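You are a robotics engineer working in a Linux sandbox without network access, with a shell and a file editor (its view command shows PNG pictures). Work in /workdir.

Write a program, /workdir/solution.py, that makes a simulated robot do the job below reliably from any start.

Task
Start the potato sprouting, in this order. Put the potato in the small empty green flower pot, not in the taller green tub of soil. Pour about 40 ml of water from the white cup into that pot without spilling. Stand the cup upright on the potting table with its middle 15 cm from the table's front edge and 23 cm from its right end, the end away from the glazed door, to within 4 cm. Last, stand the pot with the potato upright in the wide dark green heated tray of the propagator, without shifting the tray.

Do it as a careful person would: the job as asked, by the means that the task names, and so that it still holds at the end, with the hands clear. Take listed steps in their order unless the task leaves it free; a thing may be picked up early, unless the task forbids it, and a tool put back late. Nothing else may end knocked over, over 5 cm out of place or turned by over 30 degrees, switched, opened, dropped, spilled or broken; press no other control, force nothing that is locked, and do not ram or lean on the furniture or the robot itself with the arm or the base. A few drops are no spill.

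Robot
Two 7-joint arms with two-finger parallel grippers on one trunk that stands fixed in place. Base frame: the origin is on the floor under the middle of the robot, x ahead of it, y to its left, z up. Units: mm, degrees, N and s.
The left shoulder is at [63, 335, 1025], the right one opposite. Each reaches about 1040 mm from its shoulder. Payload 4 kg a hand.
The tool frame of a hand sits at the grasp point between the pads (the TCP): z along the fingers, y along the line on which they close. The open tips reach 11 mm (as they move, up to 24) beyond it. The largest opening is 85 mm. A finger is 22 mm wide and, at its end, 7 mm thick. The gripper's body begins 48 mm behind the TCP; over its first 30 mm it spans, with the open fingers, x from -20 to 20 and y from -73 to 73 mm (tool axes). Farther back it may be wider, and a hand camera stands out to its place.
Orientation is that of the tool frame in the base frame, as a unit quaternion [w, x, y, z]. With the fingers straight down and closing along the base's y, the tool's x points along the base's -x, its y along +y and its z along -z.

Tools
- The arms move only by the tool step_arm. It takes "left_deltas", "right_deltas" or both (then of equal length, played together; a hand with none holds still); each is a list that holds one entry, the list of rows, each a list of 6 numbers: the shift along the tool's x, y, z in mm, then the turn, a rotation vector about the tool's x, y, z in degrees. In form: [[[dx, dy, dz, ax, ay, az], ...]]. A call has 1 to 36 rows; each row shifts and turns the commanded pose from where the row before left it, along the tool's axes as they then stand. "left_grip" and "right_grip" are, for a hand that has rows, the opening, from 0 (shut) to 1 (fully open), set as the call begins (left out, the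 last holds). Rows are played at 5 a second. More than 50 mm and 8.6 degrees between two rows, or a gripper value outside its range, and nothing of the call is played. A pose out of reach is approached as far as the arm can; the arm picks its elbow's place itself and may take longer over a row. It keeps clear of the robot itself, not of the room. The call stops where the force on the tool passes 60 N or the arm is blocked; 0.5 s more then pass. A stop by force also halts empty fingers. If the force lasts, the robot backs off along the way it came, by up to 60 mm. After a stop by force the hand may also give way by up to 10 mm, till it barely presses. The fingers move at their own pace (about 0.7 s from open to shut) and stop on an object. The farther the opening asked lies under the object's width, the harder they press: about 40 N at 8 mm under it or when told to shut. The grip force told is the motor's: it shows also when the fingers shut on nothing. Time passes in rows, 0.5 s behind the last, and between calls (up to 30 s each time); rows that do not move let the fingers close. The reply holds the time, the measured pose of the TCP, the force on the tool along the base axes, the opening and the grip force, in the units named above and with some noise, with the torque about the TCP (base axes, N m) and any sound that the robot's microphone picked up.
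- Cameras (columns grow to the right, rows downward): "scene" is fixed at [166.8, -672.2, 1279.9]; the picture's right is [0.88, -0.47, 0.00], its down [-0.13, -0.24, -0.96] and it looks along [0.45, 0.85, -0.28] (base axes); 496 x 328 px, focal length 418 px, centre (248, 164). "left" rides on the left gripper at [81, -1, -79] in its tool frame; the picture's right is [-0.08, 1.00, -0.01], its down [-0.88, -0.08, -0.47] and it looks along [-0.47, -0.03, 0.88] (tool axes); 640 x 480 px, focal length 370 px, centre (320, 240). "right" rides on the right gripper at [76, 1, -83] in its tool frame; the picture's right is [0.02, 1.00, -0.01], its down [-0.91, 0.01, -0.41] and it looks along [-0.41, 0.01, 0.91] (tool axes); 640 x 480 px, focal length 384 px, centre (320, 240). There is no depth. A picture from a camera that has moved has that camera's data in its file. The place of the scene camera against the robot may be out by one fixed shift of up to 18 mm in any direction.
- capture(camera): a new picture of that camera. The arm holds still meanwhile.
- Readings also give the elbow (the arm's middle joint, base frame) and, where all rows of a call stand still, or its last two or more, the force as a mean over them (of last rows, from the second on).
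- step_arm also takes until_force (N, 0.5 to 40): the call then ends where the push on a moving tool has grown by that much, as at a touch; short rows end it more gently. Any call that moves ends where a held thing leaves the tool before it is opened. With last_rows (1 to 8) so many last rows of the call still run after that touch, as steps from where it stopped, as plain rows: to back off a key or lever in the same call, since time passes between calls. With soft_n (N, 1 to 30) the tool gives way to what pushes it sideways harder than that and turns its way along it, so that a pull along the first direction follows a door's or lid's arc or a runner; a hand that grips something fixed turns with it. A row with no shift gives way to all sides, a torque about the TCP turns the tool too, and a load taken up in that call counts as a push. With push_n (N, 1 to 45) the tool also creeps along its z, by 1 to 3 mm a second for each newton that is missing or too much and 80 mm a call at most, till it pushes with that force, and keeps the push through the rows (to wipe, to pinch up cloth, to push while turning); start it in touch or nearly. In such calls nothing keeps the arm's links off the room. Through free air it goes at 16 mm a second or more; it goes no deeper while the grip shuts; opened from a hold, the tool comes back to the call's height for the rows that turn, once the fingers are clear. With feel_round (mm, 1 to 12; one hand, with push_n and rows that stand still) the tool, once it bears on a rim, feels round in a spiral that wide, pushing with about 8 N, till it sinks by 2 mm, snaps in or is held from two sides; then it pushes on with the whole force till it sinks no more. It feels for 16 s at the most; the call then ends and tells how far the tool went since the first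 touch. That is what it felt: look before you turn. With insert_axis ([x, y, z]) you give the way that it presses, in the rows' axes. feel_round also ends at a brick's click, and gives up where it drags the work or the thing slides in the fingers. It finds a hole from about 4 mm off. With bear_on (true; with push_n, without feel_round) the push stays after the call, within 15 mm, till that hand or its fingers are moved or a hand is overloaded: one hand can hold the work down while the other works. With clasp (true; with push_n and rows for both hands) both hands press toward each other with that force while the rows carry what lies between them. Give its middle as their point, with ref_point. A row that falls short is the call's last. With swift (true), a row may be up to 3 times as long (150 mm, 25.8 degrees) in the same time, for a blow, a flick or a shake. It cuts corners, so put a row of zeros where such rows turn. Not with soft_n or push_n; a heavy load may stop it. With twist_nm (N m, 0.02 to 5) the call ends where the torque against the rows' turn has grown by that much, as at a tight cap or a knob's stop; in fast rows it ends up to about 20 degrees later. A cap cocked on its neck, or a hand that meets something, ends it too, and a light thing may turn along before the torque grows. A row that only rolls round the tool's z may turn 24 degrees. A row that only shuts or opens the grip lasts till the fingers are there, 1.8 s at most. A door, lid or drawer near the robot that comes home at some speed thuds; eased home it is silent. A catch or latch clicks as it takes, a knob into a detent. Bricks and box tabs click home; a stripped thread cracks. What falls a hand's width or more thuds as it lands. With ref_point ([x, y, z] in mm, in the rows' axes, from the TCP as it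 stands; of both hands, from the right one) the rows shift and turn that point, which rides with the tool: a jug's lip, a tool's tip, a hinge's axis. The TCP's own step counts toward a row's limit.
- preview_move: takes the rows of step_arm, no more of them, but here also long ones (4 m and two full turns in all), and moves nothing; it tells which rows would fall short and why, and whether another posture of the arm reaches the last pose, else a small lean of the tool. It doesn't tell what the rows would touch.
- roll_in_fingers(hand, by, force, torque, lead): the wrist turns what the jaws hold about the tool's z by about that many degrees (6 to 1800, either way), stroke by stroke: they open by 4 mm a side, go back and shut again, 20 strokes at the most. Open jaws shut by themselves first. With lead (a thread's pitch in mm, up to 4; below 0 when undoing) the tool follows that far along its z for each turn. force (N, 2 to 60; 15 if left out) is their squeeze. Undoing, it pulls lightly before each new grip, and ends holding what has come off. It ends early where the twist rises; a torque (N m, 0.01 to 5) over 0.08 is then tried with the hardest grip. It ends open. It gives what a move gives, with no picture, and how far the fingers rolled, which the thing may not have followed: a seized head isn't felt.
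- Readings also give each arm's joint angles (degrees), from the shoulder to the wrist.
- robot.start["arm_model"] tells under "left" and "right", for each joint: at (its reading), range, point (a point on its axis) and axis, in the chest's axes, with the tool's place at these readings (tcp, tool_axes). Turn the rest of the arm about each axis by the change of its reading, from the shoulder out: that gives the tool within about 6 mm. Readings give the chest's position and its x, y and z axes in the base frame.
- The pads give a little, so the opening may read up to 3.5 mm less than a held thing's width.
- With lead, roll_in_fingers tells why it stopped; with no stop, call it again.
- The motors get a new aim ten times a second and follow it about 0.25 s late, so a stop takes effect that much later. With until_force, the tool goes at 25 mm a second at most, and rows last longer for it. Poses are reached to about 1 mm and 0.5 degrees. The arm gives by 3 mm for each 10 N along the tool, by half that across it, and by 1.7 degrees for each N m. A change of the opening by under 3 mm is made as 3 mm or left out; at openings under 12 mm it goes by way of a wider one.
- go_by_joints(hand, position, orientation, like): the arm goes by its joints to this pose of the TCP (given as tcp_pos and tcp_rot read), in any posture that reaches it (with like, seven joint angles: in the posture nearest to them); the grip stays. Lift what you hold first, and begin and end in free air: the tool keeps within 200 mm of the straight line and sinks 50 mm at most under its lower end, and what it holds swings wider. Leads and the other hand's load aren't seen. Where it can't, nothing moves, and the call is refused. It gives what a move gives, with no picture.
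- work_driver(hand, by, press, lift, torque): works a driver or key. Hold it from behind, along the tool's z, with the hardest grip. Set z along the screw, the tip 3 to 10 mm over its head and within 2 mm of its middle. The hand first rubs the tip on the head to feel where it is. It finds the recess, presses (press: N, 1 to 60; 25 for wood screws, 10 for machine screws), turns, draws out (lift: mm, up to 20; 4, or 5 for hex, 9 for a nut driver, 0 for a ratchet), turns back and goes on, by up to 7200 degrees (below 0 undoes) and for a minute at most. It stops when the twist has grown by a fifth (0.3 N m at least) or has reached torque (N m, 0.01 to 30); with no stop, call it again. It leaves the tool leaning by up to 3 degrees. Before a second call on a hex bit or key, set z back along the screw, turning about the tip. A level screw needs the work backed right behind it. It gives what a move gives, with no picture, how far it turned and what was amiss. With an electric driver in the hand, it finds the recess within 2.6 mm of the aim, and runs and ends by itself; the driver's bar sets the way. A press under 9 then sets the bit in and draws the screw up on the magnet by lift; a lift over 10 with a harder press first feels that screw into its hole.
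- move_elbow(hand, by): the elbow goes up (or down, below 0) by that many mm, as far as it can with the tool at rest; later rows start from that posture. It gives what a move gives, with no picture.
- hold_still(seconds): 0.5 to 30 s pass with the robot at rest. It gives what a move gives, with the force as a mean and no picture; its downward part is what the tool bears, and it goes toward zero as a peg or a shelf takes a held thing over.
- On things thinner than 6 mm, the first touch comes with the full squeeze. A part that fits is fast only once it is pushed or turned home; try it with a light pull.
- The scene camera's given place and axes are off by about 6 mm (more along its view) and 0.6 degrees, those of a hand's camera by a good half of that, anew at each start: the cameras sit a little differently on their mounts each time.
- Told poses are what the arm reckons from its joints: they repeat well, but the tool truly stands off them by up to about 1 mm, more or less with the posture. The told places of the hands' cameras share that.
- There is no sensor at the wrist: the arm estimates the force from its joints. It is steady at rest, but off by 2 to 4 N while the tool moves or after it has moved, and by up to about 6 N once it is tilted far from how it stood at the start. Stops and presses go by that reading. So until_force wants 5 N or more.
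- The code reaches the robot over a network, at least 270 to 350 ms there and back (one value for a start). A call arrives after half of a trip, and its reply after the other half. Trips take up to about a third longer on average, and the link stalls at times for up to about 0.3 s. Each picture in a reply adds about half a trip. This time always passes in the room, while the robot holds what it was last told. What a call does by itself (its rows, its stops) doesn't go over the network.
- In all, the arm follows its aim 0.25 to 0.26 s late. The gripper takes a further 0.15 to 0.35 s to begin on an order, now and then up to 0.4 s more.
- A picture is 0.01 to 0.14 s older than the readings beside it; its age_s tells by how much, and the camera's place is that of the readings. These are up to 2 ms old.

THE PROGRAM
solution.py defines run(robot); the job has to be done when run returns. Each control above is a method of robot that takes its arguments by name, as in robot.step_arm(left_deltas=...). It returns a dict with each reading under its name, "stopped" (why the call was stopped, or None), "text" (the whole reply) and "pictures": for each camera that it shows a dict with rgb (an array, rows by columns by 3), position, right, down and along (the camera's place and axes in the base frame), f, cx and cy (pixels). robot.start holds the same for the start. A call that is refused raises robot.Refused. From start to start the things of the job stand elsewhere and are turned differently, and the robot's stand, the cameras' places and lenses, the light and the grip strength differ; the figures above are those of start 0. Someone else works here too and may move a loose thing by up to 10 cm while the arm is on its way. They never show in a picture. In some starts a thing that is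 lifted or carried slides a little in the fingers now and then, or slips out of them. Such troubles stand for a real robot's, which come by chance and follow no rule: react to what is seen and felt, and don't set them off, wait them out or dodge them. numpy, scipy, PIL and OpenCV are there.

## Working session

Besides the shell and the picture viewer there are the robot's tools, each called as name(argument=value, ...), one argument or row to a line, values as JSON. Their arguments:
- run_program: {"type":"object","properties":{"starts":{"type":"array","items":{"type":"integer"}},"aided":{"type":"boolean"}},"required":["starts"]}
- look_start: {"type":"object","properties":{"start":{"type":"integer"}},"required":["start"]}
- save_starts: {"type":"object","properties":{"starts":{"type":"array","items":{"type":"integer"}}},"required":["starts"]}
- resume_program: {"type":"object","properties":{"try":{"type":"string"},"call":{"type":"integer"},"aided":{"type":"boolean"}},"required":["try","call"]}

Start 0 reads:
clock: 0.0
left_tcp_pos: [325.2, 189.3, 1217.3]
left_tcp_rot: [-0.001, -0.001, 1.0, 0.0]
left_force: [0.0, 0.0, 0.0]
left_torque: [0.0, 0.0, 0.0]
left_gripper_width: 85.1
left_gripper_force: 0.0
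left_joint angles: [32.3, -0.6, 4.6, 75.6, 0.0, 105.1, 152.2]
left_elbow: [60.1, 337.1, 1446.0]
right_tcp_pos: [337.5, -166.5, 1185.5]
right_tcp_rot: [0.0, 0.001, 1.0, 0.0]
right_force: [0.0, 0.0, 0.0]
right_torque: [0.0, 0.0, 0.0]
right_gripper_width: 85.1
right_gripper_force: 0.2
right_joint angles: [31.1, 1.6, 0.9, 79.4, 0.0, 99.1, 149.7]
right_elbow: [73.0, -328.9, 1445.0]
chest position: [0.1, -0.2, 1024.9]
chest axes: [[1.0, -0.0003, 0.0], [0.0003, 1.0, 0.0], [0.0, 0.0, 1.0]]
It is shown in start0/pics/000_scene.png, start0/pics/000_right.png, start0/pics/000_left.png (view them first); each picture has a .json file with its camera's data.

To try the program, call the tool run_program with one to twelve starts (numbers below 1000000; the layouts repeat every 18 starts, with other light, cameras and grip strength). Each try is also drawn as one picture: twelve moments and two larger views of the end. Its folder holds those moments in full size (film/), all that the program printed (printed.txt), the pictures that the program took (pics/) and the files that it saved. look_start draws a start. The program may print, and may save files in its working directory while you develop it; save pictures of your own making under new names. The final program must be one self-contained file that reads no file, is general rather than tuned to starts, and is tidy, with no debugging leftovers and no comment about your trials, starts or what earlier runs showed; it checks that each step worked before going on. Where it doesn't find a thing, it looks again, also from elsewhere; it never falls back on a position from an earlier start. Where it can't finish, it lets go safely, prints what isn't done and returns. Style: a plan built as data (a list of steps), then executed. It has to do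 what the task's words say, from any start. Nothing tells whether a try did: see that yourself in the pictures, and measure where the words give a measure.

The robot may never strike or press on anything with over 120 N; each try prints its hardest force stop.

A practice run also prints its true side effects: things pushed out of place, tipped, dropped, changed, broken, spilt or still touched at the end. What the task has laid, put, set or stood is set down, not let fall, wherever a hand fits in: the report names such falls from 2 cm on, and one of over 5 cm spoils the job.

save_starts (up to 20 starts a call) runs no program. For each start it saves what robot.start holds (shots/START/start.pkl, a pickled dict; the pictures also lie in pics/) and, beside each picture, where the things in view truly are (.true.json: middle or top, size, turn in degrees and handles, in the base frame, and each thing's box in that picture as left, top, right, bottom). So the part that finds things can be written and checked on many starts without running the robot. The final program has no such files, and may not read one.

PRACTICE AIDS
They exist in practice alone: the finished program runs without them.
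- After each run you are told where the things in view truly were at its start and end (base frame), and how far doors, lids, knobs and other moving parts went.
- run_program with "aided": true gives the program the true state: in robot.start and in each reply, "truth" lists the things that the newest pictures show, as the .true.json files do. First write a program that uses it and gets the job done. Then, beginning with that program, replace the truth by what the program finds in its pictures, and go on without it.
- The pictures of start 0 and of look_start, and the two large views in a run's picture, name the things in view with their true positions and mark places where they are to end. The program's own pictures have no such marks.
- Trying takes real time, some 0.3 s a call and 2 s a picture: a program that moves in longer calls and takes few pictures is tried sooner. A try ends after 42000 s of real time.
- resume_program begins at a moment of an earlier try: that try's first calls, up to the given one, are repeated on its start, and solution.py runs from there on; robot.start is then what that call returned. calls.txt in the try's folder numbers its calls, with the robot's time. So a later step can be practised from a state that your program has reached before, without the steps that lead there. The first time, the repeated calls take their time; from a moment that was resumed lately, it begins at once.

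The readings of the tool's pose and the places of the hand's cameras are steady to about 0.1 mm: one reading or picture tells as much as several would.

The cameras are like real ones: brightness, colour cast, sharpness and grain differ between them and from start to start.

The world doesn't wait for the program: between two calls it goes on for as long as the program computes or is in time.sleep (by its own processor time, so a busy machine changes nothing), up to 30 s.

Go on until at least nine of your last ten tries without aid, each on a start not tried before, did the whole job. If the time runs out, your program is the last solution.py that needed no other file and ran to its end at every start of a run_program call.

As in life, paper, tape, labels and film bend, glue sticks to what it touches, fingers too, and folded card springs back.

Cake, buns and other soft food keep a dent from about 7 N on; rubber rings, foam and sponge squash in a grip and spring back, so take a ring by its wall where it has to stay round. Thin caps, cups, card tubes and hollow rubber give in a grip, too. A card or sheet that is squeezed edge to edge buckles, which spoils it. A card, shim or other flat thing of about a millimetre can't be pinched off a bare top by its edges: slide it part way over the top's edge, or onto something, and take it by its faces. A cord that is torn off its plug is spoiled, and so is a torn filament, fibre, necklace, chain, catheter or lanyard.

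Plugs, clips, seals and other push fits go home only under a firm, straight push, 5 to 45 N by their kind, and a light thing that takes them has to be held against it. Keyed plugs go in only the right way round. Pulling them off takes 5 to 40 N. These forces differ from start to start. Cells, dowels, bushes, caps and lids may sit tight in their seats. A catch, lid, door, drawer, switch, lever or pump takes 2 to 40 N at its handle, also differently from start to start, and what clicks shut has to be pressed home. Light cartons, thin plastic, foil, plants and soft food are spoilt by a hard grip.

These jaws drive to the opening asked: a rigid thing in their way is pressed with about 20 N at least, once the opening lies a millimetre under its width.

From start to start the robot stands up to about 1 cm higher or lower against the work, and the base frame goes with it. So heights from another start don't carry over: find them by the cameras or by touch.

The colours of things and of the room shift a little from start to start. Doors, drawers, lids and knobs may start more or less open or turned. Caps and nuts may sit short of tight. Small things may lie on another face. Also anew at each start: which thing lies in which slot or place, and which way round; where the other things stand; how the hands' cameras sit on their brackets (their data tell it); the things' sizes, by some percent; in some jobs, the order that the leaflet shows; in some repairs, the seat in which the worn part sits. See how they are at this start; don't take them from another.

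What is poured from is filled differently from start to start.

```bash
cd /workdir; ls -laR . | head -50; cat start0/pics/*.json; nproc; free -g; python3 -c "import cv2, scipy, numpy; print(cv2.__version__, scipy.__version__, numpy.__version__)"; pip list 2>/dev/null
```

```text
.:
total 16
drwxr-xr-x  4 agent agent 4096 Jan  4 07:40 .
drwxr-xr-x 22 root  root  4096 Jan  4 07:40 ..
drwxr-xr-x  2 agent agent 4096 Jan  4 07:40 pics
drwxr-xr-x  3 agent agent 4096 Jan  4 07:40 start0

./pics:
total 8
drwxr-xr-x 2 agent agent 4096 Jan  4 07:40 .
drwxr-xr-x 4 agent agent 4096 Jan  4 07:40 ..

./start0:
total 12
drwxr-xr-x 3 agent agent 4096 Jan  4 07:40 .
drwxr-xr-x 4 agent agent 4096 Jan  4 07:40 ..
drwxr-xr-x 2 agent agent 4096 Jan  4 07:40 pics

./start0/pics:
total 1144
drwxr-xr-x 2 agent agent   4096 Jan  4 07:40 .
drwxr-xr-x 3 agent agent   4096 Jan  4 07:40 ..
-rw-r--r-- 1 agent agent    196 Jan  1  1970 000_left.json
-rw-r--r-- 1 agent agent 442527 Jan  1  1970 000_left.png
-rw-r--r-- 1 agent agent    197 Jan  1  1970 000_right.json
-rw-r--r-- 1 agent agent 405518 Jan  1  1970 000_right.png
-rw-r--r-- 1 agent agent    197 Jan  1  1970 000_scene.json
-rw-r--r-- 1 agent agent 291559 Jan  1  1970 000_scene.png
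{"position": [244.0, 188.0, 1295.6], "right": [0.0805, 0.9967, 0.0098], "down": [0.8788, -0.0755, 0.4711], "along": [0.4703, -0.0293, -0.882], "f": 369.9, "cx": 320.0, "cy": 240.0, "age_s": 0.033}{"position": [261.6, -164.9, 1268.5], "right": [-0.0144, 0.9999, 0.0099], "down": [0.9131, 0.0092, 0.4076], "along": [0.4074, 0.0149, -0.9131], "f": 383.5, "cx": 320.0, "cy": 240.0, "age_s": 0.032}{"position": [166.8, -672.2, 1279.9], "right": [0.8828, -0.4697, 0.0], "down": [-0.1303, -0.2448, -0.9608], "along": [0.4512, 0.8482, -0.2773], "f": 417.8, "cx": 248.0, "cy": 164.0, "age_s": 0.061}2
               total        used        free      shared  buff/cache   available
Mem:               3           0           3           0           0           3
Swap:              0           0           0
4.12.0 1.16.1 2.3.5
```

View /workdir/start0/pics/000_scene.png

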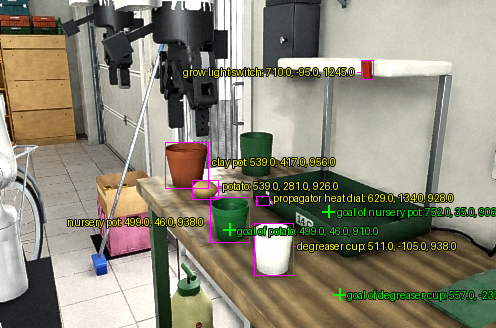

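View /workdir/start0/pics/000_right.png

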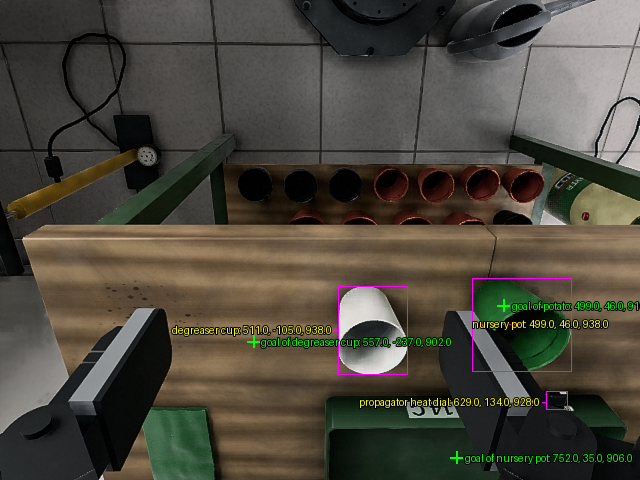

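View /workdir/start0/pics/000_left.png

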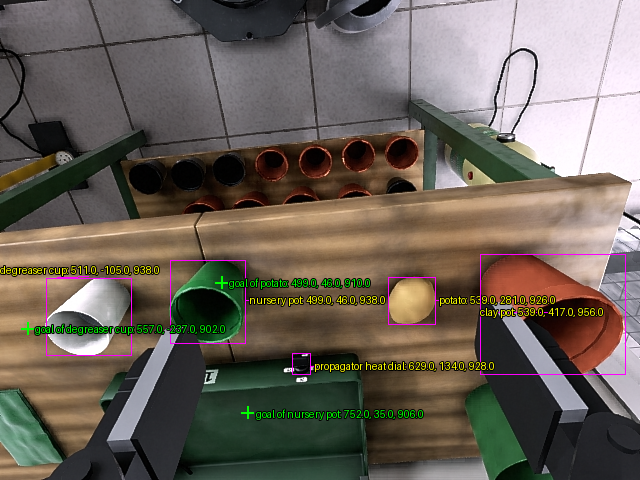

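save_starts(
  starts=[0,1,2,3,4,5,6,7,8,9,10,11,12,13,14,15,16,17],
)

```text
shots/0: start.pkl, pics/000_scene.true.json, pics/000_right.true.json, pics/000_left.true.json
shots/1: start.pkl, pics/000_scene.true.json, pics/000_right.true.json, pics/000_left.true.json
shots/2: start.pkl, pics/000_scene.true.json, pics/000_right.true.json, pics/000_left.true.json
shots/3: start.pkl, pics/000_scene.true.json, pics/000_right.true.json, pics/000_left.true.json
shots/4: start.pkl, pics/000_scene.true.json, pics/000_right.true.json, pics/000_left.true.json
shots/5: start.pkl, pics/000_scene.true.json, pics/000_right.true.json, pics/000_left.true.json
shots/6: start.pkl, pics/000_scene.true.json, pics/000_right.true.json, pics/000_left.true.json
shots/7: start.pkl, pics/000_scene.true.json, pics/000_right.true.json, pics/000_left.true.json
shots/8: start.pkl, pics/000_scene.true.json, pics/000_right.true.json, pics/000_left.true.json
shots/9: start.pkl, pics/000_scene.true.json, pics/000_right.true.json, pics/000_left.true.json
shots/10: start.pkl, pics/000_scene.true.json, pics/000_right.true.json, pics/000_left.true.json
shots/11: start.pkl, pics/000_scene.true.json, pics/000_right.true.json, pics/000_left.true.json
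shots/12: start.pkl, pics/000_scene.true.json, pics/000_right.true.json, pics/000_left.true.json
shots/13: start.pkl, pics/000_scene.true.json, pics/000_right.true.json, pics/000_left.true.json
shots/14: start.pkl, pics/000_scene.true.json, pics/000_right.true.json, pics/000_left.true.json
shots/15: start.pkl, pics/000_scene.true.json, pics/000_right.true.json, pics/000_left.true.json
shots/16: start.pkl, pics/000_scene.true.json, pics/000_right.true.json, pics/000_left.true.json
shots/17: start.pkl, pics/000_scene.true.json, pics/000_right.true.json, pics/000_left.true.json
```

```bash
cd /workdir; ls shots/0/pics; for c in scene left right; do cat shots/0/pics/000_$c.true.json; echo; done; python3 -c "
import pickle
d=pickle.load(open('shots/0/start.pkl','rb'))
for k,v in d.items():
    if k=='pictures':
        for c,p in v.items(): print(c,{a:(b if a!='rgb' else b.shape) for a,b in p.items()})
    else: print(k,v)
"
```

```text
000_left.json
000_left.png
000_left.true.json
000_right.json
000_right.png
000_right.true.json
000_scene.json
000_scene.png
000_scene.true.json
{"time_s": 0.0, "things": [{"name": "potato", "centre": [539.0, 281.0, 926.0], "size": [65.0, 53.0, 48.0], "yaw": -36.0, "tilt": 3, "foot_top_z": [900.0, 952.0], "box": [192, 180, 218, 199]}, {"name": "nursery pot", "centre": [499.0, 46.0, 938.0], "size": [80.0, 80.0, 72.0], "yaw": 30.0, "tilt": 0, "foot_top_z": [902.0, 974.0], "box": [210, 197, 249, 242]}, {"name": "degreaser cup", "centre": [511.0, -105.0, 938.0], "size": [68.0, 66.0, 70.0], "yaw": 27.0, "tilt": 0, "foot_top_z": [902.0, 973.0], "box": [254, 223, 293, 275]}, {"name": "potting table top", "top": [512.0, 32.0, 902.0], "size": [600.0, 150.0], "yaw": -89.0}, {"name": "propagator tray", "top": [752.0, 35.0, 906.0], "size": [330.0, 190.0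], "yaw": -89.0}, {"name": "grow light switch", "centre": [710.0, -95.0, 1245.0], "handles": [[705.0, -95.0, 1243.0]], "moves": "turns", "axis": [-0.01, 1.0, 0.0], "pivot": [713.0, -95.0, 1245.0], "now": -14.0, "shut_open": [-14.0, 14.0], "box": [361, 60, 373, 79]}, {"name": "clay pot", "centre": [539.0, 417.0, 956.0], "size": [120.0, 120.0, 108.0], "yaw": -77.0, "tilt": 0, "foot_top_z": [902.0, 1010.0], "box": [165, 142, 208, 188]}, {"name": "propagator heat dial", "centre": [629.0, 134.0, 928.0], "handles": [[623.0, 134.0, 928.0]], "moves": "turns", "axis": [1.0, 0.01, 0.0], "pivot": [641.0, 134.0, 928.0], "now": 0.0, "shut_open": [0.0, 180.0], "box": [256, 196, 269, 205]}]}
{"time_s": 0.0, "things": [{"name": "potato", "centre": [539.0, 281.0, 926.0], "size": [65.0, 53.0, 48.0], "yaw": -36.0, "tilt": 3, "foot_top_z": [900.0, 952.0], "box": [388, 277, 435, 324]}, {"name": "nursery pot", "centre": [499.0, 46.0, 938.0], "size": [80.0, 80.0, 72.0], "yaw": 30.0, "tilt": 0, "foot_top_z": [902.0, 974.0], "box": [170, 260, 245, 343]}, {"name": "degreaser cup", "centre": [511.0, -105.0, 938.0], "size": [68.0, 66.0, 70.0], "yaw": 27.0, "tilt": 0, "foot_top_z": [902.0, 973.0], "box": [46, 278, 131, 355]}, {"name": "potting table top", "top": [512.0, 32.0, 902.0], "size": [600.0, 150.0], "yaw": -89.0}, {"name": "propagator tray", "top": [752.0, 35.0, 906.0], "size": [330.0, 190.0], "yaw": -89.0}, {"name": "grow light switch", "centre": [710.0, -95.0, 1245.0], "handles": [[705.0, -95.0, 1243.0]], "moves": "turns", "axis": [-0.01, 1.0, 0.0], "pivot": [713.0, -95.0, 1245.0], "now": -14.0, "shut_open": [-14.0, 14.0]}, {"name": "clay pot", "centre": [539.0, 417.0, 956.0], "size": [120.0, 120.0, 108.0], "yaw": -77.0, "tilt": 0, "foot_top_z": [902.0, 1010.0], "box": [480, 254, 625, 374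]}, {"name": "propagator heat dial", "centre": [629.0, 134.0, 928.0], "handles": [[623.0, 134.0, 928.0]], "moves": "turns", "axis": [1.0, 0.01, 0.0], "pivot": [641.0, 134.0, 928.0], "now": 0.0, "shut_open": [0.0, 180.0], "box": [292, 353, 310, 374]}]}
{"time_s": 0.0, "things": [{"name": "potato", "centre": [539.0, 281.0, 926.0], "size": [65.0, 53.0, 48.0], "yaw": -36.0, "tilt": 3, "foot_top_z": [900.0, 952.0]}, {"name": "nursery pot", "centre": [499.0, 46.0, 938.0], "size": [80.0, 80.0, 72.0], "yaw": 30.0, "tilt": 0, "foot_top_z": [902.0, 974.0], "box": [472, 278, 571, 371]}, {"name": "degreaser cup", "centre": [511.0, -105.0, 938.0], "size": [68.0, 66.0, 70.0], "yaw": 27.0, "tilt": 0, "foot_top_z": [902.0, 973.0], "box": [338, 286, 407, 374]}, {"name": "potting table top", "top": [512.0, 32.0, 902.0], "size": [600.0, 150.0], "yaw": -89.0}, {"name": "propagator tray", "top": [752.0, 35.0, 906.0], "size": [330.0, 190.0], "yaw": -89.0}, {"name": "grow light switch", "centre": [710.0, -95.0, 1245.0], "handles": [[705.0, -95.0, 1243.0]], "moves": "turns", "axis": [-0.01, 1.0, 0.0], "pivot": [713.0, -95.0, 1245.0], "now": -14.0, "shut_open": [-14.0, 14.0]}, {"name": "clay pot", "centre": [539.0, 417.0, 956.0], "size": [120.0, 120.0, 108.0], "yaw": -77.0, "tilt": 0, "foot_top_z": [902.0, 1010.0]}, {"name": "propagator heat dial", "centre": [629.0, 134.0, 928.0], "handles": [[623.0, 134.0, 928.0]], "moves": "turns", "axis": [1.0, 0.01, 0.0], "pivot": [641.0, 134.0, 928.0], "now": 0.0, "shut_open": [0.0, 180.0], "box": [546, 391, 567, 409]}]}
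stopped None
text clock: 0.0
left_tcp_pos: [325.2, 189.3, 1217.3]
left_tcp_rot: [-0.001, -0.001, 1.0, 0.0]
left_force: [0.0, 0.0, 0.0]
left_torque: [0.0, 0.0, 0.0]
left_gripper_width: 85.1
left_gripper_force: 0.0
left_joint angles: [32.3, -0.6, 4.6, 75.6, 0.0, 105.1, 152.2]
left_elbow: [60.1, 337.1, 1446.0]
right_tcp_pos: [337.5, -166.5, 1185.5]
right_tcp_rot: [0.0, 0.001, 1.0, 0.0]
right_force: [0.0, 0.0, 0.0]
right_torque: [0.0, 0.0, 0.0]
right_gripper_width: 85.1
right_gripper_force: 0.2
right_joint angles: [31.1, 1.6, 0.9, 79.4, 0.0, 99.1, 149.7]
right_elbow: [73.0, -328.9, 1445.0]
chest position: [0.1, -0.2, 1024.9]
chest axes: [[1.0, -0.0003, 0.0], [0.0003, 1.0, 0.0], [0.0, 0.0, 1.0]]
clock 0.0
left_tcp_pos [325.2, 189.3, 1217.3]
left_tcp_rot [-0.001, -0.001, 1.0, 0.0]
left_force [0.0, 0.0, 0.0]
left_torque [0.0, 0.0, 0.0]
left_gripper_width 85.1
left_gripper_force 0.0
left_joint angles [32.3, -0.6, 4.6, 75.6, 0.0, 105.1, 152.2]
left_elbow [60.1, 337.1, 1446.0]
right_tcp_pos [337.5, -166.5, 1185.5]
right_tcp_rot [0.0, 0.001, 1.0, 0.0]
right_force [0.0, 0.0, 0.0]
right_torque [0.0, 0.0, 0.0]
right_gripper_width 85.1
right_gripper_force 0.2
right_joint angles [31.1, 1.6, 0.9, 79.4, 0.0, 99.1, 149.7]
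right_elbow [73.0, -328.9, 1445.0]
chest position [0.1, -0.2, 1024.9]
chest axes [[1.0, -0.0003, 0.0], [0.0003, 1.0, 0.0], [0.0, 0.0, 1.0]]
scene {'position': array([ 166.8, -672.2, 1279.9]), 'right': array([ 0.8828, -0.4697,  0.    ]), 'down': array([-0.1303, -0.2448, -0.9608]), 'along': array([ 0.4512,  0.8482, -0.2773]), 'f': 417.8, 'cx': 248.0, 'cy': 164.0, 'age_s': 0.061, 'rgb': (328, 496, 3)}
right {'position': array([ 261.6, -164.9, 1268.5]), 'right': array([-0.0144,  0.9999,  0.0099]), 'down': array([0.9131, 0.0092, 0.4076]), 'along': array([ 0.4074,  0.0149, -0.9131]), 'f': 383.5, 'cx': 320.0, 'cy': 240.0, 'age_s': 0.032, 'rgb': (480, 640, 3)}
left {'position': array([ 244. ,  188. , 1295.6]), 'right': array([0.0805, 0.9967, 0.0098]), 'down': array([ 0.8788, -0.0755,  0.4711]), 'along': array([ 0.4703, -0.0293, -0.882 ]), 'f': 369.9, 'cx': 320.0, 'cy': 240.0, 'age_s': 0.033, 'rgb': (480, 640, 3)}
arm_model {'left': {'at': [32.28, -0.58, 4.58, 75.6, 0.02, 105.05, 152.24], 'range': [[-175.0, 175.0], [-126.0, 126.0], [-175.0, 175.0], [2.0, 145.0], [-175.0, 175.0], [-117.0, 117.0], [-175.0, 175.0]], 'point': [[60.0, 330.0, -128.4], [62.9, 334.5, 0.0], [64.5, 341.1, 210.4], [59.7, 336.5, 420.7], [235.1, 237.3, 474.6], [325.6, 189.6, 502.0], [325.3, 189.5, 334.5]], 'axis': [[0.0, 0.0, -1.0], [0.534, 0.8455, 0.0], [-0.0085, 0.0054, 1.0], [0.4648, 0.8854, -0.0008], [0.8554, -0.4488, 0.2584], [0.4647, 0.8854, -0.0005], [-0.0014, 0.0002, -1.0]], 'slides': [False, False, False, False, False, False, False], 'tcp': [325.1, 189.5, 192.5], 'tool_axes': [[-1.0, -0.0012, 0.0014], [-0.0012, 1.0, 0.0002], [-0.0014, 0.0002, -1.0]]}, 'right': {'at': [31.13, 1.55, 0.91, 79.37, -0.03, 99.05, 149.7], 'range': [[-175.0, 175.0], [-126.0, 126.0], [-175.0, 175.0], [2.0, 145.0], [-175.0, 175.0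], [-117.0, 117.0], [-175.0, 175.0]], 'point': [[60.0, -330.0, -128.4], [62.8, -334.6, 0.0], [71.0, -337.1, 210.3], [72.6, -328.7, 420.6], [247.3, -219.6, 453.5], [337.6, -166.8, 470.2], [337.5, -166.6, 302.7]], 'axis': [[0.0, 0.0, 1.0], [-0.5169, 0.856, 0.0], [-0.0232, -0.014, -0.9996], [-0.5032, 0.8642, -0.0004], [-0.8533, -0.497, -0.1577], [-0.5033, 0.8641, 0.0001], [-0.0003, -0.0003, 1.0]], 'slides': [False, False, False, False, False, False, False], 'tcp': [337.6, -166.5, 160.7], 'tool_axes': [[-1.0, 0.0014, -0.0003], [0.0014, 1.0, 0.0003], [0.0003, 0.0003, -1.0]]}}
```

```bash
cd /workdir; cat > /tmp/tab.py <<'E'
import json,pickle,numpy as np
from PIL import Image
for s in range(18):
    th={}
    for c in ['scene','left','right']:
        for t in json.load(open(f'shots/{s}/pics/000_{c}.true.json'))['things']: th[t['name']]=t
    d=pickle.load(open(f'shots/{s}/start.pkl','rb'))
    print(s,d['left_tcp_pos'],d['right_tcp_pos'],d['pictures']['scene']['position'],d['pictures']['scene']['along'],[d['pictures'][c]['f'] for c in ['scene','left','right']])
    for n,t in th.items():
        print('   ',n,t.get('centre',t.get('top')),t.get('size'),t.get('yaw'),t.get('tilt'),t.get('foot_top_z'))
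for c in ['scene','left','right']:
  for k in range(2):
    ims=[Image.open(f'shots/{s}/pics/000_{c}.png').convert('RGB') for s in range(9*k,9*k+9)]
    w,h=ims[0].size
    M=Image.new('RGB',(3*w,3*h))
    for i,im in enumerate(ims): M.paste(im,((i%3)*w,(i//3)*h))
    M.save(f'/tmp/m_{c}{k}.png')
E
python3 /tmp/tab.py
```

```text
0 [325.2, 189.3, 1217.3] [337.5, -166.5, 1185.5] [ 166.8 -672.2 1279.9] [ 0.4512  0.8482 -0.2773] [417.8, 369.9, 383.5]
    potato [539.0, 281.0, 926.0] [65.0, 53.0, 48.0] -36.0 3 [900.0, 952.0]
    nursery pot [499.0, 46.0, 938.0] [80.0, 80.0, 72.0] 30.0 0 [902.0, 974.0]
    degreaser cup [511.0, -105.0, 938.0] [68.0, 66.0, 70.0] 27.0 0 [902.0, 973.0]
    potting table top [512.0, 32.0, 902.0] [600.0, 150.0] -89.0 None None
    propagator tray [752.0, 35.0, 906.0] [330.0, 190.0] -89.0 None None
    grow light switch [710.0, -95.0, 1245.0] None None None None
    clay pot [539.0, 417.0, 956.0] [120.0, 120.0, 108.0] -77.0 0 [902.0, 1010.0]
    propagator heat dial [629.0, 134.0, 928.0] None None None None
1 [344.1, 150.7, 1184.0] [360.8, -106.4, 1183.5] [ 697.3  834.8 1273.1] [-0.2295 -0.941  -0.2485] [450.6, 397.6, 397.6]
    potato [514.0, 216.0, 924.0] [65.0, 53.0, 48.0] 77.0 3 [898.0, 950.0]
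    nursery pot [460.0, 93.0, 936.0] [80.0, 80.0, 72.0] 21.0 0 [900.0, 972.0]
    degreaser cup [505.0, -65.0, 936.0] [68.0, 66.0, 70.0] -55.0 0 [900.0, 971.0]
    potting table top [474.0, 53.0, 900.0] [600.0, 150.0] -86.0 None None
    propagator tray [713.0, 68.0, 904.0] [330.0, 190.0] -86.0 None None
    propagator heat dial [585.0, 160.0, 926.0] None None None None
    clay pot [489.0, 442.0, 954.0] [120.0, 120.0, 108.0] -75.0 0 [900.0, 1008.0]
    heated propagator [723.0, 68.0, 1078.0] [360.0, 240.0, 355.0] -86.0 0 [900.0, 1255.0]
2 [341.5, 157.7, 1175.9] [353.0, -131.0, 1176.3] [ 303.3  785.5 1370.1] [ 0.176  -0.8796 -0.442 ] [364.5, 359.0, 355.1]
    potato [487.0, 165.0, 917.0] [65.0, 53.0, 48.0] -169.0 3 [890.0, 943.0]
    nursery pot [477.0, 78.0, 929.0] [80.0, 80.0, 72.0] -88.0 0 [893.0, 965.0]
    degreaser cup [499.0, -80.0, 928.0] [68.0, 66.0, 70.0] 32.0 0 [893.0, 963.0]
    potting table top [478.0, 48.0, 893.0] [600.0, 150.0] -88.0 None None
    propagator tray [718.0, 54.0, 897.0] [330.0, 190.0] -88.0 None None
    grow light switch [678.0, -77.0, 1235.0] None None None None
    propagator heat dial [593.0, 151.0, 919.0] None None None None
    clay pot [508.0, 436.0, 947.0] [120.0, 120.0, 108.0] -47.0 0 [893.0, 1001.0]
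    heated propagator [728.0, 55.0, 1071.0] [360.0, 240.0, 355.0] -88.0 0 [893.0, 1248.0]
3 [341.0, 159.6, 1182.8] [353.8, -128.4, 1182.6] [  48.3  979.2 1554.9] [ 0.3696 -0.807  -0.4607] [450.6, 348.0, 359.6]
    potato [594.0, 256.0, 923.0] [65.0, 53.0, 48.0] 26.0 3 [897.0, 949.0]
    nursery pot [528.0, 70.0, 936.0] [80.0, 80.0, 72.0] -92.0 0 [900.0, 972.0]
    degreaser cup [523.0, -89.0, 935.0] [68.0, 66.0, 70.0] -160.0 0 [900.0, 970.0]
    potting table top [527.0, 40.0, 900.0] [600.0, 150.0] -92.0 None None
    propagator tray [767.0, 32.0, 904.0] [330.0, 190.0] -92.0 None None
    grow light switch [720.0, -96.0, 1242.0] None None None None
    propagator heat dial [648.0, 136.0, 926.0] None None None None
    clay pot [569.0, 412.0, 954.0] [120.0, 120.0, 108.0] -117.0 0 [900.0, 1008.0]
4 [357.1, 118.1, 1208.0] [350.8, -136.0, 1187.3] [ 547.4 1096.1 1491.7] [-0.0481 -0.9207 -0.3874] [450.6, 399.5, 357.8]
    potato [514.0, 247.0, 928.0] [65.0, 53.0, 48.0] -114.0 3 [902.0, 954.0]
    nursery pot [506.0, 30.0, 940.0] [80.0, 80.0, 72.0] 141.0 0 [904.0, 976.0]
    degreaser cup [515.0, -138.0, 940.0] [68.0, 66.0, 70.0] -93.0 0 [904.0, 975.0]
    potting table top [521.0, -18.0, 904.0] [600.0, 150.0] -93.0 None None
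    propagator tray [761.0, -31.0, 908.0] [330.0, 190.0] -93.0 None None
    grow light switch [710.0, -159.0, 1247.0] None None None None
    propagator heat dial [645.0, 75.0, 930.0] None None None None
    clay pot [577.0, 353.0, 958.0] [120.0, 120.0, 108.0] -125.0 0 [904.0, 1012.0]
5 [344.2, 151.7, 1186.1] [349.6, -138.8, 1186.3] [ 169.  -671.2 1256.5] [ 0.3845  0.882  -0.2723] [450.6, 395.0, 395.7]
    potato [432.0, 265.0, 927.0] [65.0, 53.0, 48.0] 0.0 3 [900.0, 953.0]
    nursery pot [497.0, 87.0, 939.0] [80.0, 80.0, 72.0] 154.0 0 [903.0, 975.0]
    degreaser cup [494.0, -44.0, 938.0] [68.0, 66.0, 70.0] -88.0 0 [903.0, 973.0]
    potting table top [489.0, 76.0, 903.0] [600.0, 150.0] -88.0 None None
    propagator tray [729.0, 85.0, 907.0] [330.0, 190.0] -88.0 None None
    grow light switch [691.0, -47.0, 1245.0] None None None None
    propagator heat dial [604.0, 180.0, 929.0] None None None None
    clay pot [514.0, 446.0, 957.0] [120.0, 120.0, 108.0] -146.0 0 [903.0, 1011.0]
    heated propagator [739.0, 85.0, 1081.0] [360.0, 240.0, 355.0] -88.0 0 [903.0, 1258.0]
6 [339.5, 161.1, 1173.4] [340.4, -160.9, 1220.7] [ 548.9  778.9 1405.3] [-0.1241 -0.8747 -0.4684] [386.8, 320.0, 338.8]
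    potato [462.0, 211.0, 914.0] [65.0, 53.0, 48.0] 121.0 3 [888.0, 940.0]
    nursery pot [495.0, 40.0, 926.0] [80.0, 80.0, 72.0] -94.0 0 [890.0, 962.0]
    degreaser cup [475.0, -100.0, 926.0] [68.0, 66.0, 70.0] -7.0 0 [890.0, 961.0]
    potting table top [494.0, 10.0, 890.0] [600.0, 150.0] -94.0 None None
    propagator tray [733.0, -5.0, 894.0] [330.0, 190.0] -94.0 None None
    grow light switch [682.0, -132.0, 1233.0] None None None None
    propagator heat dial [618.0, 103.0, 916.0] None None None None
    clay pot [538.0, 395.0, 944.0] [120.0, 120.0, 108.0] -108.0 0 [890.0, 998.0]
7 [335.5, 169.8, 1215.1] [359.3, -110.0, 1223.2] [ 431.7  810.2 1371.2] [-0.0213 -0.9025 -0.4302] [368.7, 382.5, 386.5]
    potato [443.0, 206.0, 924.0] [65.0, 53.0, 48.0] -25.0 3 [898.0, 950.0]
    nursery pot [449.0, 77.0, 937.0] [80.0, 80.0, 72.0] -94.0 0 [901.0, 973.0]
    degreaser cup [425.0, -69.0, 936.0] [68.0, 66.0, 70.0] 129.0 0 [901.0, 971.0]
    potting table top [446.0, 47.0, 901.0] [600.0, 150.0] -94.0 None None
    propagator tray [686.0, 29.0, 905.0] [330.0, 190.0] -94.0 None None
    grow light switch [632.0, -97.0, 1243.0] None None None None
    propagator heat dial [572.0, 138.0, 927.0] None None None None
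    heated propagator [696.0, 28.0, 1078.0] [360.0, 240.0, 355.0] -94.0 0 [901.0, 1256.0]
    clay pot [494.0, 421.0, 955.0] [120.0, 120.0, 108.0] -81.0 0 [901.0, 1009.0]
8 [390.6, 243.1, 1173.6] [370.1, -65.2, 1173.3] [ 336.7 -736.5 1272.7] [ 0.1539  0.9332 -0.3247] [449.8, 399.0, 321.6]
    potato [375.0, 259.0, 914.0] [65.0, 53.0, 48.0] 101.0 3 [888.0, 940.0]
    nursery pot [419.0, 107.0, 926.0] [80.0, 80.0, 72.0] 138.0 0 [890.0, 962.0]
    degreaser cup [461.0, -68.0, 926.0] [68.0, 66.0, 70.0] 59.0 0 [890.0, 961.0]
    potting table top [431.0, 68.0, 891.0] [600.0, 150.0] -87.0 None None
    propagator tray [671.0, 78.0, 894.0] [330.0, 190.0] -87.0 None None
    grow light switch [633.0, -53.0, 1233.0] None None None None
    propagator heat dial [545.0, 173.0, 916.0] None None None None
    clay pot [450.0, 438.0, 944.0] [120.0, 120.0, 108.0] -93.0 0 [890.0, 998.0]
    heated propagator [681.0, 79.0, 1068.0] [360.0, 240.0, 355.0] -87.0 0 [890.0, 1245.0]
    tub of potting soil [672.0, 471.0, 951.0] [104.0, 101.0, 120.0] -128.0 0 [890.0, 1011.0]
    key safe door [744.0, 459.0, 1293.0] None None None None
9 [349.0, 140.4, 1179.3] [332.8, -175.0, 1179.1] [ 117.5  651.9 1388.1] [ 0.3985 -0.8    -0.4486] [378.5, 354.2, 353.5]
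    potato [489.0, 250.0, 920.0] [65.0, 53.0, 48.0] -111.0 3 [894.0, 946.0]
    nursery pot [512.0, 35.0, 932.0] [80.0, 80.0, 72.0] 41.0 0 [896.0, 968.0]
    degreaser cup [496.0, -144.0, 931.0] [68.0, 66.0, 70.0] 49.0 0 [896.0, 967.0]
    potting table top [499.0, -9.0, 896.0] [600.0, 150.0] -96.0 None None
    propagator tray [737.0, -34.0, 900.0] [330.0, 190.0] -96.0 None None
    grow light switch [681.0, -158.0, 1238.0] None None None None
    propagator heat dial [627.0, 79.0, 922.0] None None None None
    clay pot [573.0, 375.0, 950.0] [120.0, 120.0, 108.0] -126.0 0 [896.0, 1004.0]
10 [335.4, 170.6, 1217.0] [355.4, -124.5, 1182.4] [  73.2  726.5 1263.1] [ 0.4712 -0.8309 -0.2959] [369.7, 341.0, 398.2]
    potato [517.0, 204.0, 922.0] [65.0, 53.0, 48.0] 165.0 3 [896.0, 948.0]
    nursery pot [480.0, 94.0, 935.0] [80.0, 80.0, 72.0] -86.0 0 [899.0, 971.0]
    degreaser cup [519.0, -45.0, 934.0] [68.0, 66.0, 70.0] -109.0 0 [899.0, 969.0]
    potting table top [482.0, 64.0, 899.0] [600.0, 150.0] -86.0 None None
    propagator tray [722.0, 81.0, 903.0] [330.0, 190.0] -86.0 None None
    grow light switch [688.0, -52.0, 1241.0] None None None None
    propagator heat dial [593.0, 172.0, 925.0] None None None None
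    clay pot [491.0, 435.0, 953.0] [120.0, 120.0, 108.0] -67.0 0 [899.0, 1007.0]
    heated propagator [732.0, 81.0, 1076.0] [360.0, 240.0, 355.0] -86.0 0 [899.0, 1254.0]
11 [331.6, 178.2, 1215.6] [362.1, -101.1, 1173.0] [  16.   680.  1355.5] [ 0.5151 -0.7569 -0.4023] [392.5, 365.2, 320.8]
    potato [417.0, 239.0, 913.0] [65.0, 53.0, 48.0] 162.0 3 [887.0, 940.0]
    nursery pot [480.0, 70.0, 926.0] [80.0, 80.0, 72.0] 89.0 0 [890.0, 962.0]
    degreaser cup [496.0, -104.0, 925.0] [68.0, 66.0, 70.0] -157.0 0 [890.0, 960.0]
    potting table top [470.0, 36.0, 890.0] [600.0, 150.0] -92.0 None None
    propagator tray [710.0, 26.0, 894.0] [330.0, 190.0] -92.0 None None
    grow light switch [661.0, -102.0, 1232.0] None None None None
    propagator heat dial [592.0, 131.0, 916.0] None None None None
    heated propagator [720.0, 25.0, 1067.0] [360.0, 240.0, 355.0] -92.0 0 [890.0, 1245.0]
    clay pot [508.0, 422.0, 944.0] [120.0, 120.0, 108.0] -64.0 0 [890.0, 998.0]
12 [340.4, 160.2, 1186.1] [336.9, -166.2, 1185.8] [  276.8 -1104.3  1363.7] [ 0.1819  0.9457 -0.2693] [450.6, 401.9, 371.5]
    potato [514.0, 138.0, 926.0] [65.0, 53.0, 48.0] -97.0 3 [900.0, 952.0]
    nursery pot [452.0, 57.0, 939.0] [80.0, 80.0, 72.0] -97.0 0 [903.0, 975.0]
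    degreaser cup [441.0, -94.0, 938.0] [68.0, 66.0, 70.0] -133.0 0 [903.0, 973.0]
    potting table top [448.0, 27.0, 903.0] [600.0, 150.0] -97.0 None None
    propagator tray [687.0, -2.0, 907.0] [330.0, 190.0] -97.0 None None
    grow light switch [628.0, -126.0, 1245.0] None None None None
    propagator heat dial [578.0, 112.0, 929.0] None None None None
    clay pot [520.0, 409.0, 957.0] [120.0, 120.0, 108.0] -65.0 0 [903.0, 1011.0]
    heated propagator [697.0, -3.0, 1080.0] [360.0, 240.0, 355.0] -97.0 0 [903.0, 1258.0]
13 [323.2, 192.7, 1223.2] [349.8, -138.3, 1174.6] [ 583.5 -717.  1393. ] [-0.0619  0.8864 -0.4587] [366.5, 392.4, 342.3]
    potato [553.0, 304.0, 915.0] [65.0, 53.0, 48.0] -16.0 3 [889.0, 941.0]
    nursery pot [521.0, 78.0, 927.0] [80.0, 80.0, 72.0] 105.0 0 [891.0, 963.0]
    degreaser cup [523.0, -78.0, 927.0] [68.0, 66.0, 70.0] -90.0 0 [891.0, 962.0]
    potting table top [523.0, 42.0, 892.0] [600.0, 150.0] -90.0 None None
    propagator tray [763.0, 42.0, 895.0] [330.0, 190.0] -90.0 None None
    grow light switch [720.0, -88.0, 1234.0] None None None None
    clay pot [561.0, 429.0, 945.0] [120.0, 120.0, 108.0] -148.0 0 [891.0, 999.0]
    propagator heat dial [641.0, 142.0, 917.0] None None None None
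14 [323.8, 192.3, 1217.8] [350.1, -136.3, 1217.8] [ 194.4  769.1 1377.4] [ 0.3184 -0.8398 -0.4397] [373.9, 321.0, 362.7]
    potato [452.0, 319.0, 918.0] [65.0, 53.0, 48.0] 164.0 3 [891.0, 944.0]
    nursery pot [510.0, 91.0, 930.0] [80.0, 80.0, 72.0] -86.0 0 [894.0, 966.0]
    degreaser cup [519.0, -58.0, 929.0] [68.0, 66.0, 70.0] -86.0 0 [894.0, 964.0]
    potting table top [511.0, 61.0, 894.0] [600.0, 150.0] -86.0 None None
    propagator tray [751.0, 77.0, 898.0] [330.0, 190.0] -86.0 None None
    grow light switch [716.0, -56.0, 1236.0] None None None None
    clay pot [508.0, 442.0, 948.0] [120.0, 120.0, 108.0] -53.0 0 [894.0, 1002.0]
    propagator heat dial [623.0, 169.0, 920.0] None None None None
15 [392.2, 239.6, 1185.5] [367.4, -81.3, 1185.4] [ 754.4 -665.2 1425.4] [-0.3945  0.785  -0.4776] [370.1, 386.5, 388.9]
    potato [510.0, 255.0, 926.0] [65.0, 53.0, 48.0] 11.0 3 [900.0, 952.0]
    nursery pot [463.0, 93.0, 938.0] [80.0, 80.0, 72.0] 133.0 0 [902.0, 974.0]
    degreaser cup [496.0, -62.0, 937.0] [68.0, 66.0, 70.0] 90.0 0 [902.0, 973.0]
    potting table top [480.0, 51.0, 902.0] [600.0, 150.0] -88.0 None None
    propagator tray [720.0, 58.0, 906.0] [330.0, 190.0] -88.0 None None
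    grow light switch [680.0, -73.0, 1244.0] None None None None
    clay pot [513.0, 428.0, 956.0] [120.0, 120.0, 108.0] -120.0 0 [902.0, 1010.0]
    propagator heat dial [595.0, 154.0, 928.0] None None None None
    heated propagator [730.0, 58.0, 1080.0] [360.0, 240.0, 355.0] -88.0 0 [902.0, 1257.0]
    tub of potting soil [719.0, 435.0, 962.0] [104.0, 101.0, 120.0] -128.0 0 [902.0, 1022.0]
16 [358.7, 112.2, 1190.1] [331.2, -179.0, 1190.0] [ 370.2 -731.1 1431.4] [ 0.1593  0.8598 -0.4851] [372.4, 340.8, 342.9]
    potato [541.0, 257.0, 931.0] [65.0, 53.0, 48.0] -31.0 3 [904.0, 957.0]
    nursery pot [482.0, 25.0, 943.0] [80.0, 80.0, 72.0] -146.0 0 [907.0, 979.0]
    degreaser cup [469.0, -114.0, 942.0] [68.0, 66.0, 70.0] -94.0 0 [907.0, 977.0]
    potting table top [477.0, 5.0, 907.0] [600.0, 150.0] -94.0 None None
    propagator tray [716.0, -9.0, 911.0] [330.0, 190.0] -94.0 None None
    grow light switch [665.0, -136.0, 1249.0] None None None None
    propagator heat dial [600.0, 98.0, 933.0] None None None None
    clay pot [530.0, 397.0, 961.0] [120.0, 120.0, 108.0] -87.0 0 [907.0, 1015.0]
    heated propagator [726.0, -10.0, 1085.0] [360.0, 240.0, 355.0] -94.0 0 [907.0, 1262.0]
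17 [331.1, 177.7, 1186.8] [355.6, -123.6, 1186.9] [ 553.4 -746.7 1270.4] [-0.0496  0.9559 -0.2895] [383.8, 332.8, 384.6]
    potato [502.0, 297.0, 928.0] [65.0, 53.0, 48.0] 46.0 3 [901.0, 954.0]
    nursery pot [494.0, 63.0, 940.0] [80.0, 80.0, 72.0] 102.0 0 [904.0, 976.0]
    degreaser cup [526.0, -88.0, 939.0] [68.0, 66.0, 70.0] 66.0 0 [904.0, 974.0]
    potting table top [492.0, 50.0, 904.0] [600.0, 150.0] -89.0 None None
    propagator tray [732.0, 55.0, 908.0] [330.0, 190.0] -89.0 None None
    grow light switch [691.0, -76.0, 1246.0] None None None None
    propagator heat dial [608.0, 153.0, 930.0] None None None None
    clay pot [519.0, 428.0, 958.0] [120.0, 120.0, 108.0] -142.0 0 [904.0, 1012.0]
```

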